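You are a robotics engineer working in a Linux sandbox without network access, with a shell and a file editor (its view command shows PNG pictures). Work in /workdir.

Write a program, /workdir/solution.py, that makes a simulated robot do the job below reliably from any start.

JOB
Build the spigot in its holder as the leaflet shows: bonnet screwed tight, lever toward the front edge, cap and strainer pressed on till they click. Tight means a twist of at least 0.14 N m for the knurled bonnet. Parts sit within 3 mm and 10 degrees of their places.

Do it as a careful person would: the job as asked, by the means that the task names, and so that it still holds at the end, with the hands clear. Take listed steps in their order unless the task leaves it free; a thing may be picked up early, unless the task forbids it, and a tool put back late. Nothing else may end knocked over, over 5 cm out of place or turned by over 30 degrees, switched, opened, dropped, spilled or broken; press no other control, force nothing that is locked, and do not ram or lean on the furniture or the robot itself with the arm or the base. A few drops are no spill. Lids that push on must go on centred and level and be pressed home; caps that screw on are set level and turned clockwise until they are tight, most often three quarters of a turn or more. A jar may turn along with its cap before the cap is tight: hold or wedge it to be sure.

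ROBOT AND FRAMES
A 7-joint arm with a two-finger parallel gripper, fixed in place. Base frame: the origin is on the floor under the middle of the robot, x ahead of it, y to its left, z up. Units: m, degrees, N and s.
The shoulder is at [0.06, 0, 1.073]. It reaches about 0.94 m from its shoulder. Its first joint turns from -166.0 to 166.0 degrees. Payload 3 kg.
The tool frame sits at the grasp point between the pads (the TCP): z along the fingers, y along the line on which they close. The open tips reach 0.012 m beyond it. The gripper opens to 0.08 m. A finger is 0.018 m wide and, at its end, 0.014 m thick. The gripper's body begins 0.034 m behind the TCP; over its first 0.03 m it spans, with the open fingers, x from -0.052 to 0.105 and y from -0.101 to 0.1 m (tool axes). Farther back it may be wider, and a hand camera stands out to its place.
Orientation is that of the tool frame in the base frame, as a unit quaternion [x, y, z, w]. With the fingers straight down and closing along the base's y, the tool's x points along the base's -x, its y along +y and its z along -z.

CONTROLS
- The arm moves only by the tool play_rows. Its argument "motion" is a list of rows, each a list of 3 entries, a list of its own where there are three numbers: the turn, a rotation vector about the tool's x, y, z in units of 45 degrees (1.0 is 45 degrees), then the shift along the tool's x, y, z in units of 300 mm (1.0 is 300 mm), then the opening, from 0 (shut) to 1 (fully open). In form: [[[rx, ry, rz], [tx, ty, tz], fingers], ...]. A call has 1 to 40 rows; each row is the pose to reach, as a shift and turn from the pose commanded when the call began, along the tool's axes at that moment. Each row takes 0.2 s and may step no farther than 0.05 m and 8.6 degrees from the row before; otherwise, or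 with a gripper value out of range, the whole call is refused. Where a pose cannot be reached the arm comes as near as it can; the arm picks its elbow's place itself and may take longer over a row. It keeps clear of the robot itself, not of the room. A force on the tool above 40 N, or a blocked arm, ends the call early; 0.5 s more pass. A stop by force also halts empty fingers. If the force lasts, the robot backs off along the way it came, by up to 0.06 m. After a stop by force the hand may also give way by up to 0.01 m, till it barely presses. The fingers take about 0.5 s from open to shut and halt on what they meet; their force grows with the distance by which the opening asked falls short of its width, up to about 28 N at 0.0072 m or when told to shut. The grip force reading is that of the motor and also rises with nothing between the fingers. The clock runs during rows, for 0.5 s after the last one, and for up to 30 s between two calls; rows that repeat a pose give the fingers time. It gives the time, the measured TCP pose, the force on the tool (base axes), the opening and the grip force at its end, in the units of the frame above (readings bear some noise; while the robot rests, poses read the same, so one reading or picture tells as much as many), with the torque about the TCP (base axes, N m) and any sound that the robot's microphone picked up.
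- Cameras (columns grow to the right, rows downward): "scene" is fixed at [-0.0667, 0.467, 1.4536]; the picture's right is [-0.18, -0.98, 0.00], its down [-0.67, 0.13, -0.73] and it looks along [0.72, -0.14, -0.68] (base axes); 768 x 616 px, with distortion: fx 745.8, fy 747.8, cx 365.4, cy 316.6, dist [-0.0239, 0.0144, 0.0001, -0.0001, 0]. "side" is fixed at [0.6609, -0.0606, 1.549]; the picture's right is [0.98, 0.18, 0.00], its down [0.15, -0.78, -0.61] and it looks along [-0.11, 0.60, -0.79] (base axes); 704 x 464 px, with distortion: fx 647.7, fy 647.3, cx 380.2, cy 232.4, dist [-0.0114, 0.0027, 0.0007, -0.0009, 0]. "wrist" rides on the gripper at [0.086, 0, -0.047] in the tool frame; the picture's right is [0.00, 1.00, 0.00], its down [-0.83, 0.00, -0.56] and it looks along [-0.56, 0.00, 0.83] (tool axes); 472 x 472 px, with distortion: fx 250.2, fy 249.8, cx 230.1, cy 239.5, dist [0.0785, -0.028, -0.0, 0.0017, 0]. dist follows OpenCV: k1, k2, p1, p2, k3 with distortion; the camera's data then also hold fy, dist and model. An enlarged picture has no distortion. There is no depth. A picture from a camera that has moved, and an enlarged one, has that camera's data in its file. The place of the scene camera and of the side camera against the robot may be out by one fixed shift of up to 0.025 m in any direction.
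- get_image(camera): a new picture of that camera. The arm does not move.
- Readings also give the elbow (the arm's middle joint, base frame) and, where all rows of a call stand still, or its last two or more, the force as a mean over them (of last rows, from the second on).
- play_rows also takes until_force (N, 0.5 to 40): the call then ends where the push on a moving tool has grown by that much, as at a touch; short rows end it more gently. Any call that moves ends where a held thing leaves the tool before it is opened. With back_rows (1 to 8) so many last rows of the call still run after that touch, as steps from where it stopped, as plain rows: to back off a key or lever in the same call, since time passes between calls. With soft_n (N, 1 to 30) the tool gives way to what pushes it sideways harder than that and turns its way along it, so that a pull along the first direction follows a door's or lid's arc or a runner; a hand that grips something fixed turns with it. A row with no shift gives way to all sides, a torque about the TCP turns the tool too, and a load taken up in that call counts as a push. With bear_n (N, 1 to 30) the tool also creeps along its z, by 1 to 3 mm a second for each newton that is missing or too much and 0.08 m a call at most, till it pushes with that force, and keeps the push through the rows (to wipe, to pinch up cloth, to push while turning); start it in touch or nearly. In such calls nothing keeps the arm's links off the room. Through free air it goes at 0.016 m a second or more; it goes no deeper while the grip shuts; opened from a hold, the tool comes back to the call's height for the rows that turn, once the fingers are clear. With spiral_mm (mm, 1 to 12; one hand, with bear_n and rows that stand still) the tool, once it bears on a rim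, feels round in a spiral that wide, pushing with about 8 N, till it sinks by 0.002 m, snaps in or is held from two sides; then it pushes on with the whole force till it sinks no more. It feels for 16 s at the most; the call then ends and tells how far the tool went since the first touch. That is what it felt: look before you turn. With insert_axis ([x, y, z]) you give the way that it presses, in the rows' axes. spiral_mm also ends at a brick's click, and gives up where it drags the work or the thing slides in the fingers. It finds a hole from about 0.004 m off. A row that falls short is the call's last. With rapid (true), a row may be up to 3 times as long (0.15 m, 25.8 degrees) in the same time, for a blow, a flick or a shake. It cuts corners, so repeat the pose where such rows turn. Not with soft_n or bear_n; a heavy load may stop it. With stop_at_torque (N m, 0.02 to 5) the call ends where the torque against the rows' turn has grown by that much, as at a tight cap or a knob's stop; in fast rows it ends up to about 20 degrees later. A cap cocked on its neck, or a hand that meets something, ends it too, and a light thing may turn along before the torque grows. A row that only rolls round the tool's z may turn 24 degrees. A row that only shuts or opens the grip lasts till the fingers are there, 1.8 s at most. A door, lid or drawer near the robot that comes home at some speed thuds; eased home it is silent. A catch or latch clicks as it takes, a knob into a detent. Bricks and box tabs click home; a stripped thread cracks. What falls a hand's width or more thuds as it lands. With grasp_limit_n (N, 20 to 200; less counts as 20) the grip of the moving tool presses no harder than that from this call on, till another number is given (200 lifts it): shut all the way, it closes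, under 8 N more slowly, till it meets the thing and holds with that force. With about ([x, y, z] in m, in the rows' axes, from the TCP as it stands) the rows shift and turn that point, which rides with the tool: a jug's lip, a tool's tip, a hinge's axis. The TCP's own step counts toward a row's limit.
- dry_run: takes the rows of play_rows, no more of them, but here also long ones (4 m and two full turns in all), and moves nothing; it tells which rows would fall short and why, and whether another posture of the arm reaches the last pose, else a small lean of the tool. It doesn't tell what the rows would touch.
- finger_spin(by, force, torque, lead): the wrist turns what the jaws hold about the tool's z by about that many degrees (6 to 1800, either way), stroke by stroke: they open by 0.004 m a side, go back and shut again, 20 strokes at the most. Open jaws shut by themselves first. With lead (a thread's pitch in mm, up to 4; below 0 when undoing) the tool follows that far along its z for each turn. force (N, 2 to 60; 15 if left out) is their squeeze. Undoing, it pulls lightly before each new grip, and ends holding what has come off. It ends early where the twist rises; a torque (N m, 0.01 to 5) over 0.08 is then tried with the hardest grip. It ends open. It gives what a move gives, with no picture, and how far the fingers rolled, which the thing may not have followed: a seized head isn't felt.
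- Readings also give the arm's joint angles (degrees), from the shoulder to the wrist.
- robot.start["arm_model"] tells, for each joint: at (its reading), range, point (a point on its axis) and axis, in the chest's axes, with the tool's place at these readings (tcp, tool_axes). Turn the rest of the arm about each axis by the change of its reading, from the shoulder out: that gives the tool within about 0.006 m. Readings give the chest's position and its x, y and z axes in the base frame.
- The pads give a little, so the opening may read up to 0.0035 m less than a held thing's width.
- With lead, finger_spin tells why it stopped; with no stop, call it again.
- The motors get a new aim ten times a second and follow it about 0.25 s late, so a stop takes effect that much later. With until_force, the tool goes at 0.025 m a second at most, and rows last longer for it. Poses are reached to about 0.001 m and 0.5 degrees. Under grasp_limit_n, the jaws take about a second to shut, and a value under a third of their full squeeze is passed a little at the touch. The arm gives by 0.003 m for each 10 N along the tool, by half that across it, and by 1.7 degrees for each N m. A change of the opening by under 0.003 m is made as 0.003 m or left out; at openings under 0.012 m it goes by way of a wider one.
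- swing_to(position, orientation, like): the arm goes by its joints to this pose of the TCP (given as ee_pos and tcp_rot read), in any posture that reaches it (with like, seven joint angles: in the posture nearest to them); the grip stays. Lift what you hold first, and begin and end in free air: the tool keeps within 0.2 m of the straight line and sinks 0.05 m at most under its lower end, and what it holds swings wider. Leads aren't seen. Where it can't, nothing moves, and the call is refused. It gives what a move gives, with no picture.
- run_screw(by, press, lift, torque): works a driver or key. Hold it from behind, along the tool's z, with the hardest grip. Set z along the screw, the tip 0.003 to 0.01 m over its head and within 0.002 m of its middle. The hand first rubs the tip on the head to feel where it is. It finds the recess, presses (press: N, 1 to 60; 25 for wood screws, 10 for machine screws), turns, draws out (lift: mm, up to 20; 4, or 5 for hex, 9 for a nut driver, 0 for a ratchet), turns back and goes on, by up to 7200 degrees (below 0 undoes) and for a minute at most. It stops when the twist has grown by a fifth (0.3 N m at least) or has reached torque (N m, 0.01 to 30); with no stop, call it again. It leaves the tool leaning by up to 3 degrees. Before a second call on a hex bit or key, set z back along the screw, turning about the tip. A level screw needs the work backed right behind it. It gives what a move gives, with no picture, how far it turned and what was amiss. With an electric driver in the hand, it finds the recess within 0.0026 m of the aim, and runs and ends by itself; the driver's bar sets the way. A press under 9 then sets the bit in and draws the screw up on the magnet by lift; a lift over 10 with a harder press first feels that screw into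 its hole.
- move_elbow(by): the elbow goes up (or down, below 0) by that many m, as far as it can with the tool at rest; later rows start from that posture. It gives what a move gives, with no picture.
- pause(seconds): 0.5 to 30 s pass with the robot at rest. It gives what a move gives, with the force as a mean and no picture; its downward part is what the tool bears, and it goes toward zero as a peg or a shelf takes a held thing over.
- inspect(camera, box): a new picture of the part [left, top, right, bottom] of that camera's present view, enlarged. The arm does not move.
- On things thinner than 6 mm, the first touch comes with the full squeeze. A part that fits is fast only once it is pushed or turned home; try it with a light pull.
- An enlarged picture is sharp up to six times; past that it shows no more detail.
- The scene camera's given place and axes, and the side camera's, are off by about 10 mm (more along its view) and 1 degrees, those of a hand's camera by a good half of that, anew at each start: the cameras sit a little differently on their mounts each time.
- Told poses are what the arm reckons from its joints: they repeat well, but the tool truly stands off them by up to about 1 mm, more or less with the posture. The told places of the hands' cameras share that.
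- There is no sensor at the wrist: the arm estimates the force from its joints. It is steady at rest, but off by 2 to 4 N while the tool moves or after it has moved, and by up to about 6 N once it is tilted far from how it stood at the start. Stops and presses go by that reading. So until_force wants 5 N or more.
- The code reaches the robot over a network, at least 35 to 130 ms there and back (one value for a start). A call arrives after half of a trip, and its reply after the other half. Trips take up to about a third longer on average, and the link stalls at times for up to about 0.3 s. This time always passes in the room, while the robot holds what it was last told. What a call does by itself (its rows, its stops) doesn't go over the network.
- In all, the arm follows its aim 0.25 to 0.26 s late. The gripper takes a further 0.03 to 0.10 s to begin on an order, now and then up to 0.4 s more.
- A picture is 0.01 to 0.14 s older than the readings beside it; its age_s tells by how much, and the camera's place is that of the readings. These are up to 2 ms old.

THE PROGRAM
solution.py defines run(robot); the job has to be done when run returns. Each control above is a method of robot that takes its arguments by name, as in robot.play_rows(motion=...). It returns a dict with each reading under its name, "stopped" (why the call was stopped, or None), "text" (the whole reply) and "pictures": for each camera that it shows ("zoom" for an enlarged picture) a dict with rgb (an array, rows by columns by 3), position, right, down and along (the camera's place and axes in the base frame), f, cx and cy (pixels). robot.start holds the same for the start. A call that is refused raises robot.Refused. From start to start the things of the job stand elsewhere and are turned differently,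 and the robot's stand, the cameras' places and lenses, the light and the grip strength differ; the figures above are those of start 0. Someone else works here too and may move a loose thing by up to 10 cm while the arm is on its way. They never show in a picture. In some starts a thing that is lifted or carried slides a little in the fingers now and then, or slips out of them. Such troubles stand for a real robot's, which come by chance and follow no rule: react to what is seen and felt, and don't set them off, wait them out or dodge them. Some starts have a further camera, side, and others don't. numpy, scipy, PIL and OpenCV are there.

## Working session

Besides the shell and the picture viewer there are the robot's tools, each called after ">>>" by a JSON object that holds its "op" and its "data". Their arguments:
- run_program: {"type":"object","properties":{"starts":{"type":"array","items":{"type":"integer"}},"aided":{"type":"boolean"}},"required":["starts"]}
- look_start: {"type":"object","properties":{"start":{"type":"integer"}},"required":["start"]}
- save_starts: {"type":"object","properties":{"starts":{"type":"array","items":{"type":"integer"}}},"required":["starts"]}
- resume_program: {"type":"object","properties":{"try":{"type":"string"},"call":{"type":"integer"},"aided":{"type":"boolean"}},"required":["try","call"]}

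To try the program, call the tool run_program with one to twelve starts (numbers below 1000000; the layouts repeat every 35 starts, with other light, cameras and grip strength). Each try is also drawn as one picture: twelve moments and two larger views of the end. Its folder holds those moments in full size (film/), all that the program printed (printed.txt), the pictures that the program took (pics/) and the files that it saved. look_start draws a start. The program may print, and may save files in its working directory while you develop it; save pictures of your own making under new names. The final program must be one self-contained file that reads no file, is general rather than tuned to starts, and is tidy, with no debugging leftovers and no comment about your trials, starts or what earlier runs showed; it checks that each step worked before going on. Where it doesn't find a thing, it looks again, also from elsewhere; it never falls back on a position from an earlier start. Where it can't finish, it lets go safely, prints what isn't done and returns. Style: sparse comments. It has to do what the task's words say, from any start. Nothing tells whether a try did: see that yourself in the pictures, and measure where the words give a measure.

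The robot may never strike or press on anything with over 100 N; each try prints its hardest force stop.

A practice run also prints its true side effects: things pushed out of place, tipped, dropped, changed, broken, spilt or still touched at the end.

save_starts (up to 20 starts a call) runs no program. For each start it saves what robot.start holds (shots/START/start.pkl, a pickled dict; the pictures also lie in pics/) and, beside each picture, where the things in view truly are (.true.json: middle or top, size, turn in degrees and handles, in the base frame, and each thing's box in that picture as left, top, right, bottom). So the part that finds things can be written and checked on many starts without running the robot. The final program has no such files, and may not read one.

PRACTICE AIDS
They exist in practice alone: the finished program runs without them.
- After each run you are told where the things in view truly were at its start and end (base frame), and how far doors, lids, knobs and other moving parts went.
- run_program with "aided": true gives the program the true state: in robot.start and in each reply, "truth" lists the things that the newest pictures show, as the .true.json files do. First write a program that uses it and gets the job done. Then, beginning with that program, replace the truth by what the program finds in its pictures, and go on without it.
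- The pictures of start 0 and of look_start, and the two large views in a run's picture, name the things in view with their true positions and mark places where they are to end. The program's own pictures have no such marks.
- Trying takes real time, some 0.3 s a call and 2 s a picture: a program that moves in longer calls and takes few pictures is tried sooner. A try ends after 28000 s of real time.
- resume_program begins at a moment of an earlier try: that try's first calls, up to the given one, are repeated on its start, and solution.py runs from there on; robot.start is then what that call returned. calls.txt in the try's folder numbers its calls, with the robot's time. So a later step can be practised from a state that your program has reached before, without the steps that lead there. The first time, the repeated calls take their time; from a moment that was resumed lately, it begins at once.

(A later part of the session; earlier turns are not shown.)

```bash
cd /workdir && cat src/d_vision.py src/e_arm.py
```

```text
# ---------------------------------------------------------------- pictures

def told_pose(picture):
    axes = np.transpose([picture["right"], picture["down"], picture["along"]])
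    return frame(Rotation.from_matrix(axes).as_matrix(), 1000 * np.array(picture["position"]))


class View:
    """An undistorted picture with its camera pose and its oriented edge points."""

    def __init__(self, picture, pose):
        self.rgb = np.ascontiguousarray(picture["rgb"])
        self.f, self.centre = picture["f"], np.array([picture["cx"], picture["cy"]])
        self.size = np.array(self.rgb.shape[1::-1])
        self.pose = pose
        self.screens = []
        self.maps = None
        self._find_edges()

    @property
    def eye(self):
        return self.pose[:3, 3]

    def _find_edges(self):
        image = cv2.GaussianBlur(np.sqrt(self.rgb.astype(np.float32) + 12), (0, 0), 1.1)
        gx, gy = (cv2.Scharr(image, -1, a, 1 - a) / 32 for a in (1, 0))
        xx, yy, xy = (gx * gx).sum(2), (gy * gy).sum(2), (gx * gy).sum(2)
        strength = np.sqrt((xx + yy + np.hypot(xx - yy, 2 * xy)) / 2)
        v, u = np.nonzero(strength[3:-3, 3:-3] > max(0.11, 2.8 * np.median(strength)))
        u, v = u + 3, v + 3
        angle = np.arctan2(2 * xy[v, u], xx[v, u] - yy[v, u]) / 2
        at, normal = np.c_[u, v].astype(float), np.c_[np.cos(angle), np.sin(angle)]
        mid = strength[v, u]
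        lo, hi, far_lo, far_hi = (sample(strength, at + k * normal) for k in (-1, 1, -3, 3))
        peak = (mid > lo) & (mid >= hi) & (np.minimum(far_lo, far_hi) < 0.6 * mid)
        offset = (lo - hi)[peak] / (2 * (lo + hi - 2 * mid)[peak])
        self.edge_normal = normal[peak]
        self.edge_at = at[peak] + offset[:, None] * self.edge_normal
        self.edge_strength = mid[peak]
        self.tree = cKDTree(self.edge_at)

    def project(self, points):
        p = (points - self.eye) @ self.pose[:3, :3]
        return self.centre + self.f * p[..., :2] / np.maximum(p[..., 2:], 1)

    def normals(self, points, tangents):
        """Picture places of edge points, and the edges' normals there."""
        at = self.project(points)
        d = unit(self.project(points + 0.1 * tangents) - at)
        return at, np.stack([d[..., 1], -d[..., 0]], -1)

    def inside(self, at, border=4):
        return ((at > border) & (at < self.size - 1 - border)).all(-1)

    def scale(self, point):
        """Pixels to a millimetre at a point."""
        return self.f / max((point - self.eye) @ self.pose[:3, 2], 1)

    def on_level(self, at, z):
        ray = np.concatenate([(at - self.centre) / self.f, np.ones(at.shape[:-1] + (1,))], -1) @ self.pose[:3, :3].T
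        return self.eye + ray * (z - self.eye[2]) / np.minimum(ray[..., 2:], -1e-3)

    def edge_distance(self, at, normal):
        """Pixels to the nearest edge of like direction, to the nearest pixel."""
        if self.maps is None:
            angle = np.degrees(np.arctan2(self.edge_normal[:, 1], self.edge_normal[:, 0]))
            u, v = np.rint(self.edge_at).astype(int).T
            self.maps = np.zeros((12, *self.rgb.shape[:2]), np.float32)
            for k in range(12):
                mask, like = np.ones(self.rgb.shape[:2], np.uint8), abs(wrap(angle - 15 * k, 180)) < 16
                mask[v[like], u[like]] = 0
                self.maps[k] = cv2.distanceTransform(mask, cv2.DIST_L2, 3)
        k = np.rint(np.degrees(np.arctan2(normal[..., 1], normal[..., 0])) / 15).astype(int) % 12
        p = np.clip(np.rint(at).astype(int), 0, self.size - 1)
        return self.maps[k, p[..., 1], p[..., 0]]

    def nearest(self, at, normal, reach):
        """For each model point the signed pixel gap to the nearest like edge, nan where there is none."""
        gap = np.full(len(at), np.nan)
        if len(self.edge_at) and len(at):
            d, i = self.tree.query(at, k=int(np.clip(5 * reach, 8, 40)), distance_upper_bound=reach + 0.7)
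            i = np.minimum(i, len(self.edge_at) - 1)
            n = self.edge_normal[i]
            like = np.einsum("ijk,ik->ij", n, normal)
            d = np.where(abs(like) > 0.94, d, np.inf)
            best, rows = d.argmin(1), np.arange(len(at))
            found = np.isfinite(d[rows, best])
            across = np.sum((self.edge_at[i[rows, best]] - at) * n[rows, best], 1)
            gap[found] = across[found] / like[rows, best][found]
        return gap


def sample(image, at):
    u, v = np.clip(at, 0, np.array(image.shape[1::-1]) - 1.001).T
    i, j = v.astype(int), u.astype(int)
    a, b = v - i, u - j
    return (image[i, j] * (1 - b) + image[i, j + 1] * b) * (1 - a) + (image[i + 1, j] * (1 - b) + image[i + 1, j + 1] * b) * a


def visible(shape, T, view):
    """The edge points and tangents of a shape, in its own frame, that a view would show."""
    points, tangents = shape.edges(apply(inv(T), view.eye))
    placed = apply(T, points)
    keep = view.inside(view.project(placed))
    keep &= abs(np.sum(unit(placed - view.eye) * (tangents @ T[:3, :3].T), 1)) < 0.97
    keep[keep] = ~hidden(placed[keep], view.eye, [(shape, T, -0.08)] + view.screens)
    return points[keep], tangents[keep]


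def gaps(view, T, points, tangents, reach):
    at, normal = view.normals(apply(T, points), tangents @ T[:3, :3].T)
    return normal, view.nearest(at, normal, reach)


def pull(view, T, points, tangents, about, reach):
    """The normal equations by which a view's edges shift a pose and turn it about a point."""
    pixels = max(reach * view.scale(about), 1.2)
    normal, gap = gaps(view, T, points, tangents, pixels)
    ok = np.isfinite(gap)
    placed, n = apply(T, points[ok]), normal[ok]
    p = (placed - view.eye) @ view.pose[:3, :3]
    g = np.c_[n, -np.sum(n * p[:, :2], 1) / p[:, 2]] * (view.f / p[:, 2:]) @ view.pose[:3, :3].T
    J = np.c_[g, np.radians(np.cross(placed - about, g))]
    w = 0.5 / (1 + (2.5 * gap[ok] / pixels) ** 2) ** 2 / max(1, pixels / 2) ** 2
    return (J.T * w) @ J, (J.T * w) @ gap[ok]


def refine(shape, T, views, slack, reaches=(1.5, 0.8, 0.4, 0.25), prior=None, axes=np.eye(3)):
    """Fits a pose to the edges. slack: how far it may be from prior along axes (mm) and about them (degrees).

    Returns the pose and the share of its edges that the views show."""
    prior = T if prior is None else prior
    free = np.kron(np.eye(2), axes) * np.array(slack, float)
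    scaled = np.linalg.pinv(free)
    for reach in reaches:
        seen = [(view, *visible(shape, T, view)) for view in views]
        for _ in range(3):
            about = apply(T, shape.middle)
            A, b = np.eye(6), -scaled @ np.r_[about - apply(prior, shape.middle), rotvec(T @ inv(prior))]
            for view, points, tangents in seen:
                stiffness, force = pull(view, T, points, tangents, about, reach)
                A, b = A + free.T @ stiffness @ free, b + free.T @ force
            T = nudge(T, free @ np.linalg.solve(A, b), about)
    return T, support(shape, T, views, seen)


def support(shape, T, views, seen=None):
    hits, count = 0.0, 8
    for view, points, tangents in seen or [(view, *visible(shape, T, view)) for view in views]:
        pixels = max(0.2 * view.scale(apply(T, shape.middle)), 1.2)
        gap = gaps(view, T, points, tangents, pixels)[1]
        hits += np.nansum(np.clip(1.3 - abs(gap) / pixels, 0, 1))
        count += len(points)
    return hits / count


def sweep(shape, T, views, offsets, blur):
    """Coarse scores of the pose T shifted by each of offsets; blur is the gap (mm) that still counts."""
    score, count = np.zeros(len(offsets)), np.full(len(offsets), 6.0)
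    for view in views:
        points, tangents = visible(shape, T, view)
        stride = max(1, len(points) // 90)
        placed = apply(T, points[::stride])
        normal = view.normals(placed, tangents[::stride] @ T[:3, :3].T)[1]
        at = view.project(placed + offsets[:, None])
        inside = view.inside(at)
        pixels = max(blur * view.scale(apply(T, shape.middle)), 1.5)
        score += (np.clip(1 - view.edge_distance(at, normal) / pixels, 0, 1) * inside).sum(1)
        count += len(placed)
    return score / count


def search(shape, guesses, views, extent, step, slack, keep=4):
    """The best fit within extent (mm along x, y, z) of any of the guesses: (pose, support)."""
    offsets, found = grid(extent, step), []
    for T in guesses:
        score = sweep(shape, T, views, offsets, 1.3 * step)
        for _ in range(2):
            k = score.argmax()
            found.append((score[k], shift(*offsets[k]) @ T))
            score[np.linalg.norm(offsets - offsets[k], axis=1) < 1.8 * step] = -1
    found.sort(key=lambda item: -item[0])
    reaches = [r for r in (3.2, 1.6, 0.8) if r < 1.7 * step] + [0.4, 0.25]
    return max((refine(shape, T, views, slack, reaches) for _, T in found[:keep]), key=lambda fit: fit[1])



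# ---------------------------------------------------------------- the arm

DOWN = turn(Y, 180)
MOUNT = frame(np.transpose([Y, (-0.8267, 0, -0.5627), (-0.5627, 0, 0.8267)]), (85.7, 0, -46.6))


def lean_of(T):
    """The turn about a level axis that takes a tool from upright to T."""
    return unit(np.cross(-Z, T[:3, 2])) * between(-Z, T[:3, 2])


class Joints:
    """The arm's geometry: which posture reaches a pose, and where its links are then."""

    def __init__(self, start):
        model = start["arm_model"]
        chest = frame(np.transpose(start["chest axes"]), 1000 * np.array(start["chest position"]))
        self.zero, self.range = np.array(model["at"]), np.array(model["range"])
        self.points = apply(chest, 1000 * np.array(model["point"]))
        self.axes = unit(np.array(model["axis"]) @ chest[:3, :3].T)
        self.tool = chest @ frame(np.transpose(model["tool_axes"]), 1000 * np.array(model["tcp"]))
        self.shoulder = self.points[0]

    def bearing(self, T):
        return heading(T[:3, 3] - 200 * T[:3, 2] - self.shoulder)

    def roll(self, T):
        """About what the last joint reads at a pose."""
        yaw = heading(-(turn(-lean_of(T)) @ T)[:3, 0])
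        middle = self.range[6].mean()
        return wrap(self.bearing(T) - yaw - middle) + middle

    def forward(self, angles):
        R, t = np.tile(np.eye(3), (len(angles), 1, 1)), np.zeros((len(angles), 3))
        points, axes = [], []
        for k in range(7):
            points.append(R @ self.points[k] + t)
            axes.append(R @ self.axes[k])
            step = Rotation.from_rotvec(axes[k] * (angles[:, [k]] - self.zero[k]), degrees=True).as_matrix()
            R, t = step @ R, np.einsum("nij,nj->ni", step, t - points[k]) + points[k]
        return R @ self.tool[:3, :3], R @ self.tool[:3, 3] + t, np.stack(points, 1), np.stack(axes, 1)

    def solve(self, poses):
        """For each pose: the room (degrees) left to the joints' limits, below 0 if out of reach, and the joints' places."""
        poses = np.array(poses)
        angles = np.array([(self.bearing(T), 45, 0, 85, 0, 55, self.roll(T)) for T in poses])
        limits = self.range.copy()
        limits[3, 0] = 32  # the elbow is straight here
        mobility = np.array([1, 1, 0.15, 1, 0.6, 1, 1])
        for k in range(24):
            R, p, points, axes = self.forward(angles)
            twist = Rotation.from_matrix(poses[:, :3, :3] @ R.transpose(0, 2, 1)).as_rotvec()
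            error = np.c_[(poses[:, :3, 3] - p) / 300, twist]
            J = np.concatenate([np.cross(axes, p[:, None] - points) / 300, axes], 2) * mobility[:, None]
            damped = J.transpose(0, 2, 1) @ J + (0.02 if k < 6 else 0.001) * np.eye(6)
            step = np.degrees(J @ np.linalg.solve(damped, error[..., None]))[..., 0] * mobility
            step /= np.maximum(1, abs(step).max(1, keepdims=True) / 20)
            angles = np.clip(angles + step, *limits.T)
        room = np.minimum(angles - limits[:, 0], limits[:, 1] - angles).min(1)
        return np.where(abs(error).max(1) < 0.002, room, -1), points

    def path(self, A, B, step=20.0):
        """Poses from A to B: straight, and rolling the way that the last joint can go."""
        yaw = wrap(self.bearing(B) - self.bearing(A)) - self.roll(B) + self.roll(A)
        first, last = lean_of(A), lean_of(B)
        way = B[:3, 3] - A[:3, 3]
        n = int(max(np.linalg.norm(way) / step, (abs(yaw) + np.linalg.norm(last - first)) / 8)) + 1
        upright = turn(-first) @ A
        return [frame((turn(first + k * (last - first)) @ turn(Z, k * yaw) @ upright)[:3, :3], A[:3, 3] + k * way)
                for k in np.arange(1, n + 1) / n]


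class Arm:
    """Moves the tool and takes pictures. Poses are in the frame that the wrist camera's told place gives."""

    def __init__(self, robot):
        self.robot, self.joints = robot, Joints(robot.start)
        self.bias, self.eye_error = np.zeros(3), np.eye(4)
        self.read(robot.start)
        self.aim, self.asked = self.tool, self.opening

    def read(self, reply):
        self.reply = reply
        self.tool = frame(Rotation.from_quat(reply["tcp_rot"]).as_matrix(), 1000 * np.array(reply["ee_pos"]) + self.bias)
        self.force, self.opening = np.array(reply["wrist_force"]), 1000 * reply["opening"]
        return reply

    def rows(self, poses):
        steps = [inv(self.aim) @ T for T in poses]
        return [[(rotvec(D) / 45).tolist(), (D[:3, 3] / 300).tolist(), float(self.asked / 80)] for D in steps]

    def play(self, poses, **options):
        """One call. Returns why it stopped, or None."""
        reply = self.read(self.robot.play_rows(motion=self.rows(poses), **options))
        off = np.r_[poses[-1][:3, 3] - self.tool[:3, 3], rotvec(poses[-1] @ inv(self.tool))]
        slack = np.repeat([0.6, 0.3], 3) * (not reply["stopped"])
        self.aim = nudge(self.tool, np.clip(off, -slack, slack), self.tool[:3, 3])
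        return reply["stopped"]

    def follow(self, poses, **options):
        for k in range(0, len(poses), 20):
            stopped = self.play(poses[k:k + 20] + poses[-1:] * (k + 20 >= len(poses)), **options)
            if stopped:
                return stopped

    def move(self, goal, step=20.0, **options):
        return self.follow(self.joints.path(self.aim, goal, step), **options)

    def settle(self, goal):
        """Goes to a pose close by as exactly as the arm can."""
        for _ in range(3):
            stopped = self.move(goal, 8)
            if stopped or abs(self.aim - goal)[:3, 3].max() < 0.1 and abs(rotvec(goal @ inv(self.aim))).max() < 0.1:
                return stopped

    def grip(self, opening):
        self.asked = np.clip(opening, 0, 80)
        self.play([self.aim] * 2)

    def camera(self, tool):
        return tool @ MOUNT @ self.eye_error

    def picture(self, camera, box):
        picture = self.robot.inspect(camera=camera, box=[int(round(v)) for v in box])["pictures"]["zoom"]
        if camera != "wrist":
            return View(picture, told_pose(picture))
        tool = told_pose(picture) @ inv(MOUNT)
        change = tool[:3, 3] - self.tool[:3, 3]
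        self.bias, self.tool, self.aim = self.bias + change, tool, shift(*change) @ self.aim
        view = View(picture, self.camera(tool))
        view.tool = tool
        return view

    def look(self, point, size, camera="wrist"):
        """An enlarged picture of about size mm round a point."""
        lens = self.robot.start["pictures"][camera]
        p = apply(inv(self.camera(self.tool) if camera == "wrist" else told_pose(lens)), point)
        ray, depth = p[:2] / max(p[2], 1), max(p[2], 1)
        square = min(ray @ ray, 1.5)
        at = (lens["cx"], lens["cy"]) + lens["f"] * ray * (1 + lens["dist"][0] * square + lens["dist"][1] * square ** 2)
        limit = np.array(lens["rgb"].shape[1::-1]) - 1
        half = limit / 2 * np.clip(lens["f"] * size / depth / limit.min(), 0.17, 1)
        at = np.clip(at, half, limit - half)
        return self.picture(camera, np.r_[at - half, at + half])
```

```bash
cd /workdir && cat src/f_find.py src/g_room.py src/h_job.py src/i_plan.py
```

```text
# ---------------------------------------------------------------- finding things

def tints(view):
    """Redness against blue and against green for each pixel, as logs of ratios, and the log of brightness."""
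    r, g, b = np.log(cv2.GaussianBlur(view.rgb.astype(np.float32), (0, 0), 1.0) + 6).transpose(2, 0, 1)
    return r - b, r - g, (r + g + b) / 3


def shares(view, mask, points):
    """For each row of points, the share that falls on a mask."""
    at = view.project(points)
    u, v = np.clip(np.rint(at).astype(int), 0, view.size - 1).transpose(2, 0, 1)
    return (mask[v, u] & view.inside(at)).mean(1)


def holder_spots(view, shoulder):
    """Places in reach where something of the holder's colour and size stands on the bench, the likeliest first."""
    places = np.r_[shoulder[:2], TABLE] + grid((900, 900, 0), 8)
    places = places[(np.linalg.norm(places - shoulder, axis=1) < 950) & view.inside(view.project(places))]
    warmth, redness, light = tints(view)
    ring = apply(np.eye(4), [turn(Z, a)[:3, 0] for a in range(0, 360, 20)])
    brown = (warmth > 0.25) & (redness > 0.17) & (light < np.percentile(light, 90) - 0.45)
    score = shares(view, brown, places[:, None] + np.vstack([22 * ring + 8 * Z, 22 * ring + 45 * Z, 36 * ring + 8 * Z]))
    score *= shares(view, warmth < 0.05, places[:, None] + np.vstack([95 * ring, 125 * ring]))
    spots = []
    while len(spots) < 4 and len(score) and score.max() > 0.15:
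        spots.append(places[score.argmax()])
        score[np.linalg.norm(places - spots[-1], axis=1) < 70] = 0
    return spots


def calibrate(sightings, holder):
    """The wrist camera's error on its mount and the holder's pose that suit all sightings, a list of (view, pose)."""
    shape, terms = SHAPES["holder"], []
    for view, T in sightings:
        about = apply(T, shape.middle)
        stiffness = pull(view, T, *visible(shape, T, view), about, 0.25)[0]
        weight = np.linalg.cholesky(np.linalg.inv(np.linalg.inv(stiffness + 1e-3 * np.eye(6)) + 0.005 * np.eye(6))).T
        terms.append((view.tool @ MOUNT, inv(view.pose) @ T, weight))

    def poses(v):
        return shift(*v[:3]) @ turn(v[3:6]), shift(v[6], v[7], TABLE + v[8]) @ turn(v[9:]) @ turn(Z, heading(holder[:3, 0]))

    def residuals(v):
        error, H = poses(v)
        out = [v[:3] / 6, v[3:6] / 0.6, v[8:11] / (0.7, 0.1, 0.1)]
        for told, relative, weight in terms:
            T = told @ error @ relative
            out.append(weight @ np.r_[apply(T, shape.middle) - apply(H, shape.middle), rotvec(T @ inv(H))])
        return np.concatenate(out)

    fit = least_squares(residuals, np.r_[np.zeros(6), holder[:2, 3], np.zeros(4)], loss="soft_l1", f_scale=2)
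    return *poses(fit.x), fit.fun[9:]


def arrow_first(view, holder):
    """The holder's pose, or its half turn: the one that has the blue arrow where the picture shows it."""
    patch = (np.random.default_rng(0).dirichlet((3, 3, 3), 20) @ np.array(ARROW))
    warmth = tints(view)[0]
    return min((holder, holder @ turn(Z, 180)), key=lambda T: sample(warmth, view.project(apply(T, patch))).mean())


# ---------------------------------------------------------------- keeping clear

HAND = hand_shape().skin(10)
FINGERS = finger_shape(20).skin(3.5)


class Room:
    """What stands where, and how near the robot comes to it."""

    def __init__(self, joints):
        self.joints, self.level = joints, TABLE
        self.poses, self.shapes = {}, dict(SHAPES)

    def gap(self, poses, opening, load=None, ignore=()):
        """The least gap (mm) between the robot with its load, points in the tool's frame, and the room."""
        slack, joints = self.joints.solve(poses)
        if slack.min() < 3:
            return -np.inf
        poses = np.array(poses)
        own = [HAND, FINGERS + np.sign(FINGERS) * Y * (opening - 20) / 2] + ([] if load is None else [load])
        points = np.vstack(own) @ poses[:, :3, :3].transpose(0, 2, 1) + poses[:, None, :3, 3]
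        flange = poses[:, :3, 3] - 207 * poses[:, :3, 2]
        links = [k * joints[:, 3] + (1 - k) * joints[:, 4] for k in (0, 0.15, 0.3, 0.45, 0.6)] + [(joints[:, 4] + flange) / 2]
        radii = np.r_[np.full(len(HAND), 3.0), np.zeros(points.shape[1] - len(HAND)), np.full(len(links), 68.0)]
        points, radii = np.hstack([points, np.stack(links, 1)]).reshape(-1, 3), np.tile(radii, len(poses))
        least = min(30, (points[:, 2] - radii).min() - self.level) if "bench" not in ignore else 30
        for name, T in self.poses.items():
            shape = self.shapes[name]
            near = np.linalg.norm(points - apply(T, shape.middle), axis=1) - radii < shape.radius + max(least, 0)
            if name not in ignore and near.any():
                least = min(least, (shape.distance(apply(inv(T), points[near])) - radii[near]).min())
        return least

    def route(self, A, B, opening, load=None):
        """The lowest way from A to B that goes up, across and down with room to spare, or None."""
        need = min(self.gap([A], opening, load), self.gap([B], opening, load), 8) - 1.5
        for height in min(A[2, 3], B[2, 3]) + np.array([0, 15, 30, 50, 70, 90, 120, 160, 210, 280]):
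            up, over = (shift(z=max(height - T[2, 3], 0)) @ T for T in (A, B))
            across = [up] + self.joints.path(up, over, 15)
            upright = self.joints.path(A, up, 15) + self.joints.path(over, B, 15)
            if self.gap(across, opening, load) > 12 and self.gap(upright, opening, load) > need:
                legs = [self.joints.path(a, b, 30) for a, b in ((A, up), (up, over), (over, B)) if not np.allclose(a, b)]
                return [T for leg in legs for T in leg + leg[-1:]][:-1] or [B]
        return None


# ---------------------------------------------------------------- the job

class Unfinished(Exception):
    pass


class Bench:
    """Looks the bench over and keeps track of what is where."""

    def __init__(self, robot):
        self.arm = Arm(robot)
        self.room = Room(self.arm.joints)
        self.poses = self.room.poses
        self.load = None

    def aimed(self, point, distance, roll, tilt):
        """The tool pose whose camera looks at a point from a distance, with the last joint near roll."""
        T = turn(Z, heading(point - self.arm.joints.shoulder) - roll) @ DOWN @ turn(Y, tilt)
        camera = T @ MOUNT
        return shift(*(point - distance * camera[:3, 2] - camera[:3, 3])) @ T

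    def go(self, goal):
        """Travels to a pose. False if there is no clear way or the arm doesn't get there."""
        way = self.room.route(self.arm.aim, goal, self.arm.opening, self.load)
        if way is None or self.arm.follow(way):
            return False
        return np.linalg.norm(self.arm.tool[:3, 3] - goal[:3, 3]) < 4 and np.linalg.norm(rotvec(goal @ inv(self.arm.tool))) < 2

    def fly(self, goal):
        """Travels above everything on the bench, for as long as that isn't known."""
        rise = shift(z=max(TABLE + 310 - self.arm.aim[2, 3], 0)) @ self.arm.aim
        self.arm.follow(self.arm.joints.path(self.arm.aim, rise, 40) + self.arm.joints.path(rise, goal, 40))

    def vantage_points(self):
        """Where the holder seems to be in the fixed cameras' pictures, and then all round the robot."""
        shoulder = self.arm.joints.shoulder
        for camera, picture in self.arm.robot.start["pictures"].items():
            if camera != "wrist":
                yield from holder_spots(View(picture, told_pose(picture)), shoulder)[:2]
        for bearing in (0, 45, 90, -45, -90):
            yield apply(turn(Z, bearing), 600 * X) + (shoulder[0], shoulder[1], TABLE)

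    def find_holder(self):
        shape = SHAPES["holder"]
        for point in self.vantage_points():
            self.fly(self.aimed(point, 410, -150, 34))
            overview = self.arm.look(point, 2000)
            for spot in holder_spots(overview, self.arm.joints.shoulder)[:2]:
                view = self.arm.look(spot + 30 * Z, 190)
                guesses = [shift(*spot) @ turn(Z, yaw) for yaw in range(0, 180, 10)]
                T, score = search(shape, guesses, [view], (30, 30, 0), 3, (30, 30, 10, 1, 1, 20))
                note("holder", T, score)
                if score > 0.55:
                    self.poses["holder"] = arrow_first(view, T)
                    return overview, view
        raise Unfinished("the holder was not found")

    def learn_camera(self, first):
        """Views of the holder from several sides tell how the wrist camera sits on its mount."""
        shape, sightings = SHAPES["holder"], [(first, self.poses["holder"])]
        for roll, tilt, distance in (-150, 30, 210), (-85, 10, 190), (0, -8, 190), (70, 12, 190), (-20, 20, 230), (-120, 0, 230):
            middle = apply(self.poses["holder"], shape.middle)
            if not self.go(self.aimed(middle, distance, roll, tilt)):
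                continue
            view = self.arm.look(middle, 135)
            T, score = search(shape, [self.poses["holder"]], [view], (12, 12, 6), 2, (10, 10, 10, 2, 2, 2), keep=2)
            if score > 0.55:
                sightings.append((view, T))
                self.arm.eye_error, self.poses["holder"], misfit = calibrate(sightings, self.poses["holder"])
                note("calibration", self.arm.eye_error, score, self.poses["holder"], misfit.std())
            if len(sightings) > 4 and misfit.std() < 2:
                self.room.level = self.poses["holder"][2, 3]
                return
        raise Unfinished("the wrist camera could not be matched to the holder")


# ---------------------------------------------------------------- grasps

class Part(NamedTuple):
    """How a part is held and where it goes. It goes in along its own -z."""
    width: float            # between the pads
    floor: float            # the fingers keep above this height on it
    base: str               # what it goes into or onto
    seat: np.ndarray        # its pose in the base's frame
    depth: float            # from meeting the base to its seat
    period: int             # the turn about its z that leaves it alike; 0 for any
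    drop: float = 0.0       # it is let go this far short of its seat
    turns: tuple = tuple(range(0, 360, 15))
    tilts: tuple = (0, 10, 20, 30, 38, 45, 52, -10)


SIDEWAYS = tuple(k * a for a in (90, 80, 70, 60, 50, 100, 110, 120) for k in (1, -1))
PARTS = dict(
    body=Part(34.1, 23.2, "holder", shift(z=FLOOR), 22, 360, turns=(0, 15, -15, 180, 165, 195)),
    liner=Part(26.0, 16.0, "body", shift(z=4), 32, 90, drop=17.5),
    core=Part(10.0, 34.2, "liner", np.eye(4), 30, 180),
    seal=Part(25.7, -5.0, "core", shift(z=32.4), 36, 0, drop=6.5),
    bonnet=Part(42.0, 7.0, "body", shift(z=30), 42, 0),
    lever=Part(19.9, 1.6, "core", shift(z=44.4), 22, 360, turns=(90, 270)),
    cap=Part(17.0, 2.0, "core", shift(z=56.5), 10, 0),
    gasket=Part(31.8, -2.4, "body", SHANK @ shift(z=30.1), 35, 0, tilts=SIDEWAYS),
    strainer=Part(23.0, 0.5, "body", SHANK @ shift(z=47), 15, 0, tilts=SIDEWAYS))
PAD = 3.3
BACK = shift(z=-45)


def grasp(part, azimuth, tilt):
    """The tool's pose in a part's frame."""
    reach = 8.7 * abs(np.cos(np.radians(tilt))) + 9 * abs(np.sin(np.radians(tilt)))
    return turn(Z, azimuth) @ shift(z=part.floor + reach) @ DOWN @ turn(Y, tilt) @ shift(z=-PAD)


class Planner:
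    """Chooses how to hold a part, so that the hand has room both where it lies and where it goes."""

    def __init__(self, room):
        self.room = room

    def costs(self, poses):
        """How awkward each tool pose is for the arm."""
        slack = self.room.joints.solve(poses)[0]
        lean = np.array([between(-Z, T[:3, 2]) for T in poses])
        roll = np.array([self.room.joints.roll(T) for T in poses])
        cost = (lean / 20) ** 1.5 + ((roll + 30) / 110) ** 2 + np.maximum(25 - slack, 0) / 7
        return np.where((slack > 4) & (lean < 65), cost, np.inf)

    def pick_cost(self, name, T):
        way = [T @ shift(z=-d) for d in (0, 12, 25, 45)] + [shift(z=20) @ T]
        opening = PARTS[name].width + 12
        if self.room.gap(way, opening) < 0.8:
            return np.inf
        return max(10 - self.room.gap(way, opening, ignore=(name, "bench", "rest")), 0) / 2

    def place_cost(self, name, T, axis):
        part = PARTS[name]
        way = [shift(*d * axis) @ T for d in np.linspace(0, part.depth - part.drop + 8, 4)]
        if min(self.room.gap(way, part.width, ignore=(name,)),
               self.room.gap([T @ shift(z=-d) for d in (0, 10, 25, 45)], part.width + 8, ignore=(name,))) < 0.4:
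            return np.inf
        return max(8 - self.room.gap(way, part.width + 8, ignore=(name, "holder", "body", "bonnet", "lever", "gasket", "liner")), 0) / 2

    def plan(self, name, goal, barred=()):
        """The best pair of the part's pose (or one that looks alike) and a grasp on it, or None."""
        part, lying = PARTS[name], self.room.poses[name]
        starts = [lying, lying @ turn(X, 180)] if name in ("seal", "gasket") else [lying]
        holds = [(T, a, t) for T in starts for a in part.turns for t in part.tilts]
        picks = self.costs([T @ grasp(part, a, t) for T, a, t in holds])
        ends = [(a, t) for a in range(0, 360, 15) for t in part.tilts]
        places = dict(zip(ends, self.costs([goal @ grasp(part, a, t) for a, t in ends])))
        pairs = [(picks[k] + places[b, t], k, (b, t)) for k, (_, a, t) in enumerate(holds) for b in range(0, 360, 15)
                 if (b - a) % (part.period or 1) == 0]
        best, least, extra = None, np.inf, {}
        for cost, k, end in sorted(pairs):
            if cost >= least:
                break
            T, G = holds[k][0], grasp(part, *holds[k][1:])
            if any(np.allclose(T @ G, other, atol=0.1) for other in barred):
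                continue
            if k not in extra:
                extra[k] = self.pick_cost(name, T @ G)
            if end not in extra and extra[k] < np.inf:
                extra[end] = self.place_cost(name, goal @ grasp(part, *end), goal[:3, 2])
            if cost + extra[k] + extra.get(end, 0) < least:
                best, least = (T, G), cost + extra[k] + extra[end]
        return best

    def deliver(self, name, goal, held):
        """The best of the poses alike to goal for a part that is held so, or None."""
        goals = [goal @ turn(Z, a) for a in range(0, 360, PARTS[name].period or 10)]
        costs = self.costs([T @ inv(held) for T in goals])
        best, least = None, np.inf
        for k in np.argsort(costs):
            if costs[k] < least:
                cost = costs[k] + self.place_cost(name, goals[k] @ inv(held), goal[:3, 2])
                if cost < least:
                    best, least = goals[k], cost
        return best
```

```bash
cd /workdir && cat dev/hook.py dev/truth.py dev/run_phys.py dev/r1.py dev/sv.py dev/lib.py
```

```text
# ---- development hooks
import pickle as _pk, time as _time, os as _os
_LOG = []
_T0 = _time.time()
def _fmt(a):
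    if isinstance(a, np.ndarray) and a.shape == (4, 4):
        r = rotvec(a)
        if np.linalg.norm(r) < 12: return "[%.2f %.2f %.2f | %.2f %.2f %.2f]" % (*a[:3, 3], *r)
        return "[%.2f %.2f %.2f | z %.3f %.3f %.3f yaw %.1f]" % (*a[:3, 3], *a[:3, 2], heading(a[:3, 0]))
    if isinstance(a, np.ndarray): return str(a.round(2).tolist())
    if isinstance(a, float): return "%.2f" % a
    return str(a)
def note(*a):
    print("%4.0f p%d" % (_time.time() - _T0, len(_LOG)), *[_fmt(x) for x in a], flush=True)
_picture = Arm.picture
def _logged(self, camera, box):
    v = _picture(self, camera, box)
    _LOG.append(dict(png=cv2.imencode('.png', v.rgb)[1], f=v.f, centre=v.centre, pose=v.pose, tool=getattr(v, 'tool', None), opening=self.opening,
                     truth=self.reply.get('truth'), joints=self.reply['joint angles'], t=self.reply['time_s']))
    return v
Arm.picture = _logged
def _save(**more):
    _pk.dump(dict(views=_LOG, **more), open('log.pkl', 'wb'))
class Resumed:
    def __init__(self, robot, start):
        self._robot = robot
        old = _pk.load(open(start, 'rb')) if isinstance(start, str) else start
        self.start = {**old, **robot.start, 'pictures': old['pictures'], 'arm_model': old['arm_model']}
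    def __getattr__(self, name): return getattr(self._robot, name)


def truth_poses(things, level=TABLE):
    T = {}
    rest = [t for t in things if t['name'] == 'parts rest']
    for t in things:
        n = t['name'].split()[1]; c = np.array(t['centre']) * 1000; R = turn(Z, t['yaw'])
        if n in ('body', 'liner', 'core', 'bonnet', 'cap') : T[n] = shift(c[0], c[1], level) @ R
        if t['name'] == 'parts rest': T['rest'] = shift(c[0], c[1], level) @ R
        if n == 'lever': T[n] = shift(c[0], c[1], level) @ R @ shift(y=21)
        if n == 'seal': T[n] = shift(*c) @ R
        if n == 'gasket': T[n] = shift(*c) @ R @ turn(Z, 90) @ ALONG_X
        if n == 'strainer': T[n] = shift(*c) @ R @ turn(Z, 180 + 13.5) @ turn(Y, 93) @ shift(z=-20)
    return T
def show_truth(arm, *names):
    for t in arm.reply.get('truth') or []:
        if any(n in t['name'] for n in names): note('   truth', t['name'], t['centre'], t['yaw'], t['tilt'], t.get('foot_top_z'))


class Phys(Bench):
    def sight(self, name, T, size=None):
        shape = SHAPES[name]
        view = self.arm.look(apply(T, shape.middle), size or min(2 * shape.radius + 14, 110))
        view.screens = [(finger_shape(self.arm.opening), view.tool, 0.3)]
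        view.screens += [(self.room.shapes[n], P, -0.1) for n, P in self.poses.items() if n != name and np.linalg.norm(P[:3, 3] - T[:3, 3]) < 130]
        return view

    def best_turn(self, name, T, views, slack):
        period = PARTS[name].period
        if name in ('liner', 'core'):
            T = max((T @ turn(Z, a) for a in range(0, period, 6)), key=lambda P: support(SHAPES[name], P, views))
        return refine(SHAPES[name], T, views, slack, (0.5, 0.25))

    def pick(self, name):
        arm, part, shape = self.arm, PARTS[name], SHAPES[name]
        goal = self.poses[part.base] @ part.seat @ shift(z=part.drop)
        T, G = self.planner.plan(name, goal)
        self.poses[name] = T
        arm.asked = part.width + 12
        note('go', self.go(T @ G @ BACK), 'G', G)
        view = self.sight(name, T)
        slack = (5, 5, 1, 4, 4, 4) if name in ('seal', 'gasket', 'strainer') else (5, 5, 0.2, 0, 0, 5 if part.period else 0)
        T, score = search(shape, [T], [view], (6, 6, 0), 1.5, slack)
        T, score = self.best_turn(name, T, [view], slack)
        note(name, 'lies', T, score, 'vs truth', inv(self.poses[name]) @ T)
        self.poses[name] = T
        arm.move(T @ G @ shift(z=-15)); note('down', arm.move(T @ G, 5, until_force=10), arm.force)
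        arm.settle(T @ G)
        v2 = self.sight(name, T)
        T2, score = refine(shape, T, [view, v2], (1, 1, 1, 2, 2, 2 if part.period else 0), axes=T[:3, :3])
        note('second look', inv(T) @ T2, score, 'tool off', inv(T @ G) @ arm.tool)
        self.poses[name] = T = T2
        held = inv(arm.tool) @ T
        arm.grip(0)
        note('grip', arm.opening, arm.reply['grasp_force'], arm.force, 'expected', held)
        del self.poses[name]
        self.held = held
        self.in_hand(name)
        arm.move(shift(z=25) @ arm.aim, 10)
        self.load = apply(self.held, shape.skin(3))
        self.in_hand(name)

    def in_hand(self, name):
        shape, arm = SHAPES[name], self.arm
        view = self.sight(name, arm.tool @ self.held)
        T0 = view.tool @ self.held
        T, score = refine(shape, T0, [view], (2, 2, 2, 4, 4, 4 if PARTS[name].period else 0), (2.5, 1.5, 0.8, 0.4, 0.25), axes=T0[:3, :3])
        old, self.held = self.held, inv(view.tool) @ T
        note('in hand', self.held, score, 'change (tool axes)', self.held[:3, 3] - old[:3, 3], rotvec(self.held @ inv(old)), 'open', arm.opening)

    def place(self, name, over=0.0, force=10, release=True):
        arm, part, shape = self.arm, PARTS[name], SHAPES[name]
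        base = self.poses[part.base]
        goal = self.planner.deliver(name, base @ part.seat @ shift(z=part.drop), self.held)
        seat = inv(base) @ goal
        above = shift(z=part.depth - part.drop + 6)
        note('go', self.go(goal @ above @ inv(self.held)))
        self.load = None
        self.in_hand(name)
        self.poses[name] = arm.tool @ self.held
        view = self.sight(part.base, base)
        B, score = refine(SHAPES[part.base], base, [view], (0.7, 0.7, 0.3, 0, 0, 0))
        note('base', inv(base) @ B, score)
        goal = B @ seat
        arm.settle(goal @ shift(z=part.depth - part.drop + 3) @ inv(self.held))
        note('before', inv(goal) @ arm.tool @ self.held, arm.force)
        stopped = arm.move(goal @ shift(z=-over) @ inv(self.held), 2.5, until_force=force)
        note('after', inv(goal) @ arm.tool @ self.held, arm.force, stopped, [l for l in arm.reply['text'].split('\n') if 'sound' in l or 'hear' in l])
        self.in_hand(name)
        self.poses[name] = arm.tool @ self.held
        if release: self.release(name)

    def release(self, name):
        arm, part, shape = self.arm, PARTS[name], SHAPES[name]
        arm.grip(part.width + 8)
        note('released', arm.force, [l for l in arm.reply['text'].split('\n') if 'sound' in l or 'hear' in l])
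        arm.move(arm.aim @ BACK, 12)
        T = self.poses[name] @ shift(z=-part.drop)
        view = self.sight(name, T)
        T, score = refine(shape, T, [view], (0.5, 0.5, 4, 1, 1, 3 if part.period else 0), (3, 1.5, 0.8, 0.4, 0.25), axes=T[:3, :3])
        note(name, 'in holder', inv(self.poses['holder']) @ T, score)
        show_truth(arm, name)
        self.poses[name] = T

    def dump(self, tag):
        _pk.dump(dict(poses=self.poses, he=self.arm.eye_error, level=self.room.level, held=getattr(self, 'held', None), asked=self.arm.asked), open(f'state_{tag}.pkl', 'wb'))
        note('STATE', tag, 'time', self.arm.reply['time_s'])

    def restore(self, path):
        d = _pk.load(open(path, 'rb'))
        self.poses.update(d['poses']); self.arm.eye_error = d['he']; self.room.level = d['level']; self.held = d['held']; self.arm.asked = d['asked']

    def probe(self, goal, depths, **kw):
        arm = self.arm
        for d in depths:
            st = arm.play([goal @ shift(z=d) @ inv(self.held)] * 2, **kw)
            note('probe', float(d), inv(goal) @ arm.tool @ self.held, arm.force, arm.reply['moment'], st, [l for l in arm.reply['text'].split('\n') if 'sound' in l or 'hear' in l])
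            arm.aim = goal @ shift(z=d) @ inv(self.held) if not st else arm.aim
            if st: break

    def approach(self, name):
        arm, part, shape = self.arm, PARTS[name], SHAPES[name]
        base = self.poses[part.base]
        goal = self.planner.deliver(name, base @ part.seat @ shift(z=part.drop), self.held)
        seat = inv(base) @ goal
        above = shift(z=part.depth - part.drop + 6)
        note('go', self.go(goal @ above @ inv(self.held)))
        self.load = None
        self.in_hand(name)
        self.poses[name] = arm.tool @ self.held
        view = self.sight(part.base, base)
        B, score = refine(SHAPES[part.base], base, [view], (0.7, 0.7, 0.3, 0, 0, 0))
        note('base', inv(base) @ B, score)
        goal = B @ seat
        arm.settle(goal @ shift(z=part.depth - part.drop + 3) @ inv(self.held))
        note('before', inv(goal) @ arm.tool @ self.held, arm.force)
        return goal

    def press(self, top, depths, name, axis=Z):
        arm = self.arm
        for d in depths:
            st = arm.play([shift(*d * axis) @ top] * 2); arm.aim = shift(*d * axis) @ top
            note('press', d, arm.tool[:3, 3] - top[:3, 3], arm.force, st, [l for l in arm.reply['text'].split('\n') if 'sound' in l or 'hear' in l],
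                 [(t['name'], t['centre'], t['tilt']) for t in arm.reply.get('truth') or [] if t['name'].split()[1] in name])
            if st: break


def run(robot):
    b = Phys(Resumed(robot, '/workdir/shots/0/start.pkl')); b.planner = Planner(b.room)
    try:
        b.restore('/workdir/runs/016_start0/state_core.pkl')
        arm = b.arm; B = b.poses['body']
        arm.look(B[:3,3]+35*Z, 60)
        b.pick('seal'); goal = b.approach('seal'); b.dump('above2')
        b.probe(goal, [30, 24, 18, 14, 12, 10, 8, 6, 4, 2, 0])
        b.in_hand('seal'); b.poses['seal'] = b.arm.tool @ b.held; b.release('seal'); b.dump('seal')
        top = frame(arm.aim[:3,:3], b.poses['core'][:3,3] + (34.7+12)*Z)
        arm.grip(13); arm.move(shift(z=30) @ top); arm.settle(shift(z=12) @ top)
        b.press(top, [9, 6, 3, 0, -3, -6, -9, -12, -15], ('seal', 'liner'))
        arm.move(shift(z=45) @ top); arm.grip(60)
        b.sight('body', B, 60); b.dump('seal2')
    finally:
        _save()
import sys,pickle,cv2
sys.path.insert(0,'/workdir/dev')
from mont import mont
L=pickle.load(open(sys.argv[1]+'/log.pkl','rb'))['views']
idx=[]
for t in sys.argv[2].split(','):
    if ':' in t:
        a,b=t.split(':'); idx+=list(range(len(L)))[slice(int(a) if a else None,int(b) if b else None)]
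    else: idx.append(int(t)%len(L))
cols=int(sys.argv[3]) if len(sys.argv)>3 else 4; sz=int(sys.argv[4]) if len(sys.argv)>4 else 472
cv2.imwrite('/workdir/v/m1.png',mont([cv2.imdecode(L[i]['png'],1)[:,:,::-1] for i in idx],cols,(sz,sz),[str(i) for i in idx]))
import glob,os,pickle,sys,time
for _f in sorted(glob.glob('/workdir/src/*.py')): exec(compile(open(_f).read(),_f,'exec'))
from mont import mont
def told(c): return frame(np.array([c['right'],c['down'],c['along']]).T,np.array(c['position'])*1000)
def overlay(view,items,zoom=1):
    im=cv2.resize(view.rgb[:,:,::-1],None,fx=zoom,fy=zoom,interpolation=cv2.INTER_CUBIC).copy()
    for shape,T in items:
        p,t=visible(shape,T,view)
        if not len(p): continue
        px=max(0.2*view.scale(apply(T,shape.middle)),1.2)
        g=gaps(view,T,p,t,px)[1]
        for a,gg in zip(view.project(apply(T,p)),g):
            cv2.circle(im,tuple(int(round(((x+.5)*zoom-.5)*8)) for x in a),9,(0,255,0) if np.isfinite(gg) else (255,0,255),-1,cv2.LINE_AA,3)
    return im
```

View /workdir/start0/pics/000_side.png

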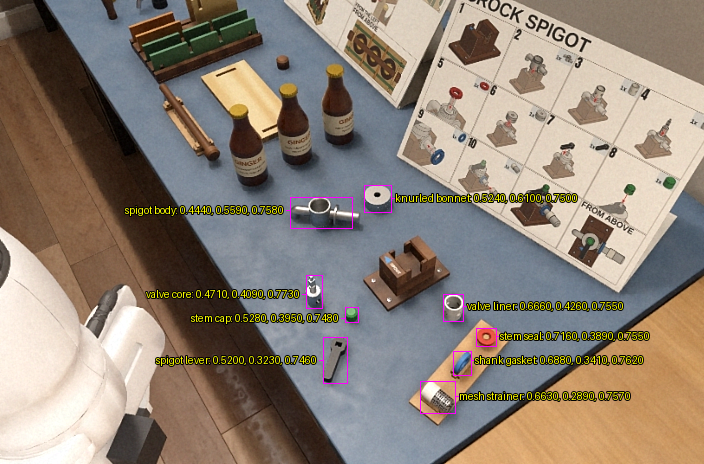

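```bash
cd /workdir && ls v runs | head -120; tail -30 runs/017_start0/printed.txt; cat shots/0/pics/000_side.true.json | head -c 3000
```

```text
runs:
003_start0
004_start0
005_start0
006_start0
007_start0
008_start0
009_start0
009_start4
010_start0
011_start0
012_start0
013_start0
014_start0
015_start0
016_start0
017_start0

v:
m1.png
m2.png
  43 p6 in hand [-0.76 -0.07 7.05 | z 0.013 0.025 -1.000 yaw -59.8] 0.68 change (tool axes) [-0.07, 0.01, 0.05] [0.03, -0.06, -0.0] open 24.80
  43 p7 base [-0.05 0.01 -0.01 | -0.00 0.00 0.00] 0.64
  44 p7 before [0.64 -0.27 33.18 | 0.10 0.17 -0.08] [-0.8, -0.7, 0.2]
  44 p7 STATE above2 time 127.60
  45 p7 probe 30.00 [0.51 -0.28 29.77 | 0.10 0.17 -0.08] [-0.5, -0.5, 0.2] [-0.03, -0.17, 0.15] None []
  46 p7 probe 24.00 [0.44 -0.20 24.07 | 0.23 0.27 -0.08] [-1.1, -1.2, -0.3] [-0.01, -0.21, 0.08] None []
  47 p7 probe 18.00 [0.61 -0.24 18.66 | 0.10 0.17 -0.08] [-0.5, -1.0, 0.1] [0.05, -0.03, 0.14] None []
  48 p7 probe 14.00 [0.28 0.84 18.56 | 0.21 0.16 -0.08] [-0.9, -2.3, 6.1] [0.22, -0.08, 0.07] None []
  50 p7 probe 12.00 [0.16 0.98 17.06 | 0.20 0.04 -0.08] [-0.8, -2.1, 8.4] [0.24, -0.01, 0.07] None []
  51 p7 probe 10.00 [-0.26 -0.48 10.25 | -0.04 -0.04 -0.08] [1.3, -1.7, 0.7] [0.15, 0.18, 0.04] None []
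  52 p7 probe 8.00 [-0.26 -0.47 8.05 | 0.08 0.06 -0.08] [0.8, -1.8, 0.8] [0.13, 0.02, 0.09] None []
  53 p7 probe 6.00 [-0.40 -0.61 6.65 | 0.08 0.06 -0.08] [1.1, -1.9, 2.1] [0.17, 0.08, 0.14] None []
  54 p7 probe 4.00 [-0.54 -0.19 6.55 | 0.08 0.06 -0.08] [1.0, -2.1, 4.3] [0.13, 0.09, 0.12] None []
  55 p7 probe 2.00 [-0.44 0.60 5.64 | 0.18 -0.07 -0.08] [0.5, -2.0, 5.8] [0.11, 0.01, 0.06] None []
  57 p7 probe 0.00 [-0.02 0.74 5.25 | 0.20 0.04 -0.01] [-0.2, -2.6, 8.1] [0.14, 0.01, 0.05] None []
  57 p8 in hand [0.13 -0.13 6.37 | z 0.078 0.023 -0.997 yaw -59.9] 0.67 change (tool axes) [0.88, -0.05, -0.68] [-0.12, -3.7, -0.09] open 24.80
  59 p8 released [0.6, -2.3, 0.5] []
  60 p9 seal in holder [0.47 1.68 77.77 | 3.54 2.33 0.80] 0.17
  60 p9    truth stem seal [0.595, 0.474, 0.823] -45.00 5 [0.819, 0.827]
  60 p9 STATE seal time 141.40
  68 p9 press 9 [0.79, 0.56, 12.83] [-0.9, -4.5, 9.3] None [] [('valve liner', [0.595, 0.474, 0.795], 1), ('stem seal', [0.596, 0.475, 0.823], 1)]
  70 p9 press 6 [0.69, 0.56, 11.23] [0.7, -4.2, 11.1] None [] [('valve liner', [0.595, 0.474, 0.795], 1), ('stem seal', [0.596, 0.475, 0.821], 1)]
  71 p9 press 3 [0.99, 0.86, 8.63] [0.9, -4.8, 11.7] None [] [('valve liner', [0.595, 0.474, 0.795], 1), ('stem seal', [0.596, 0.475, 0.819], 1)]
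  73 p9 press 0 [1.29, 1.16, 6.33] [-0.9, -5.3, 13.7] None [] [('valve liner', [0.595, 0.474, 0.795], 1), ('stem seal', [0.596, 0.475, 0.817], 1)]
  75 p9 press -3 [1.09, 0.66, 3.13] [0.4, -3.6, 12.2] None [] [('valve liner', [0.595, 0.474, 0.795], 1), ('stem seal', [0.596, 0.475, 0.813], 1)]
  78 p9 press -6 [1.19, 0.96, 2.63] [-2.5, -6.6, 16.8] None [] [('valve liner', [0.595, 0.474, 0.795], 1), ('stem seal', [0.597, 0.475, 0.813], 1)]
  81 p9 press -9 [1.19, 0.86, 2.53] [-3.0, -5.8, 21.7] None [] [('valve liner', [0.595, 0.474, 0.795], 1), ('stem seal', [0.597, 0.475, 0.812], 1)]
  85 p9 press -12 [1.29, 0.96, 2.43] [-4.9, -7.4, 26.7] None [] [('valve liner', [0.596, 0.474, 0.795], 1), ('stem seal', [0.597, 0.475, 0.812], 1)]
  88 p9 press -15 [1.39, 0.96, 2.33] [-7.2, -9.4, 31.9] None [] [('valve liner', [0.596, 0.474, 0.795], 1), ('stem seal', [0.597, 0.475, 0.812], 1)]
  92 p10 STATE seal2 time 158.60
{"time_s": 0.0, "things": [{"name": "spigot body", "centre": [0.444, 0.559, 0.758], "size": [0.1, 0.034, 0.036], "yaw": 1.0, "tilt": 0, "foot_top_z": [0.74, 0.776], "box": [290, 197, 352, 228]}, {"name": "valve liner", "centre": [0.666, 0.426, 0.755], "size": [0.026, 0.026, 0.03], "yaw": 46.0, "tilt": 0, "foot_top_z": [0.74, 0.77], "box": [443, 294, 463, 321]}, {"name": "valve core", "centre": [0.471, 0.409, 0.773], "size": [0.02, 0.02, 0.066], "yaw": 50.0, "tilt": 0, "foot_top_z": [0.74, 0.806], "box": [306, 275, 322, 308]}, {"name": "stem seal", "centre": [0.716, 0.389, 0.755], "size": [0.026, 0.026, 0.005], "yaw": -30.0, "tilt": 0, "foot_top_z": [0.753, 0.758], "box": [476, 328, 496, 346]}, {"name": "spigot lever", "centre": [0.52, 0.323, 0.746], "size": [0.02, 0.062, 0.012], "yaw": -6.0, "tilt": 0, "foot_top_z": [0.74, 0.752], "box": [323, 337, 347, 383]}, {"name":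 "shank gasket", "centre": [0.688, 0.341, 0.762], "size": [0.032, 0.032, 0.006], "yaw": -120.0, "tilt": 90, "foot_top_z": [0.745, 0.779], "box": [453, 351, 471, 375]}, {"name": "knurled bonnet", "centre": [0.524, 0.61, 0.75], "size": [0.042, 0.042, 0.02], "yaw": -38.0, "tilt": 0, "foot_top_z": [0.74, 0.76], "box": [364, 185, 391, 212]}, {"name": "stem cap", "centre": [0.528, 0.395, 0.748], "size": [0.017, 0.017, 0.015], "yaw": -14.0, "tilt": 0, "foot_top_z": [0.74, 0.755], "box": [345, 307, 358, 322]}, {"name": "mesh strainer", "centre": [0.663, 0.289, 0.757], "size": [0.023, 0.023, 0.04], "yaw": 136.0, "tilt": 93, "foot_top_z": [0.745, 0.77], "box": [420, 381, 455, 413]}]}
```

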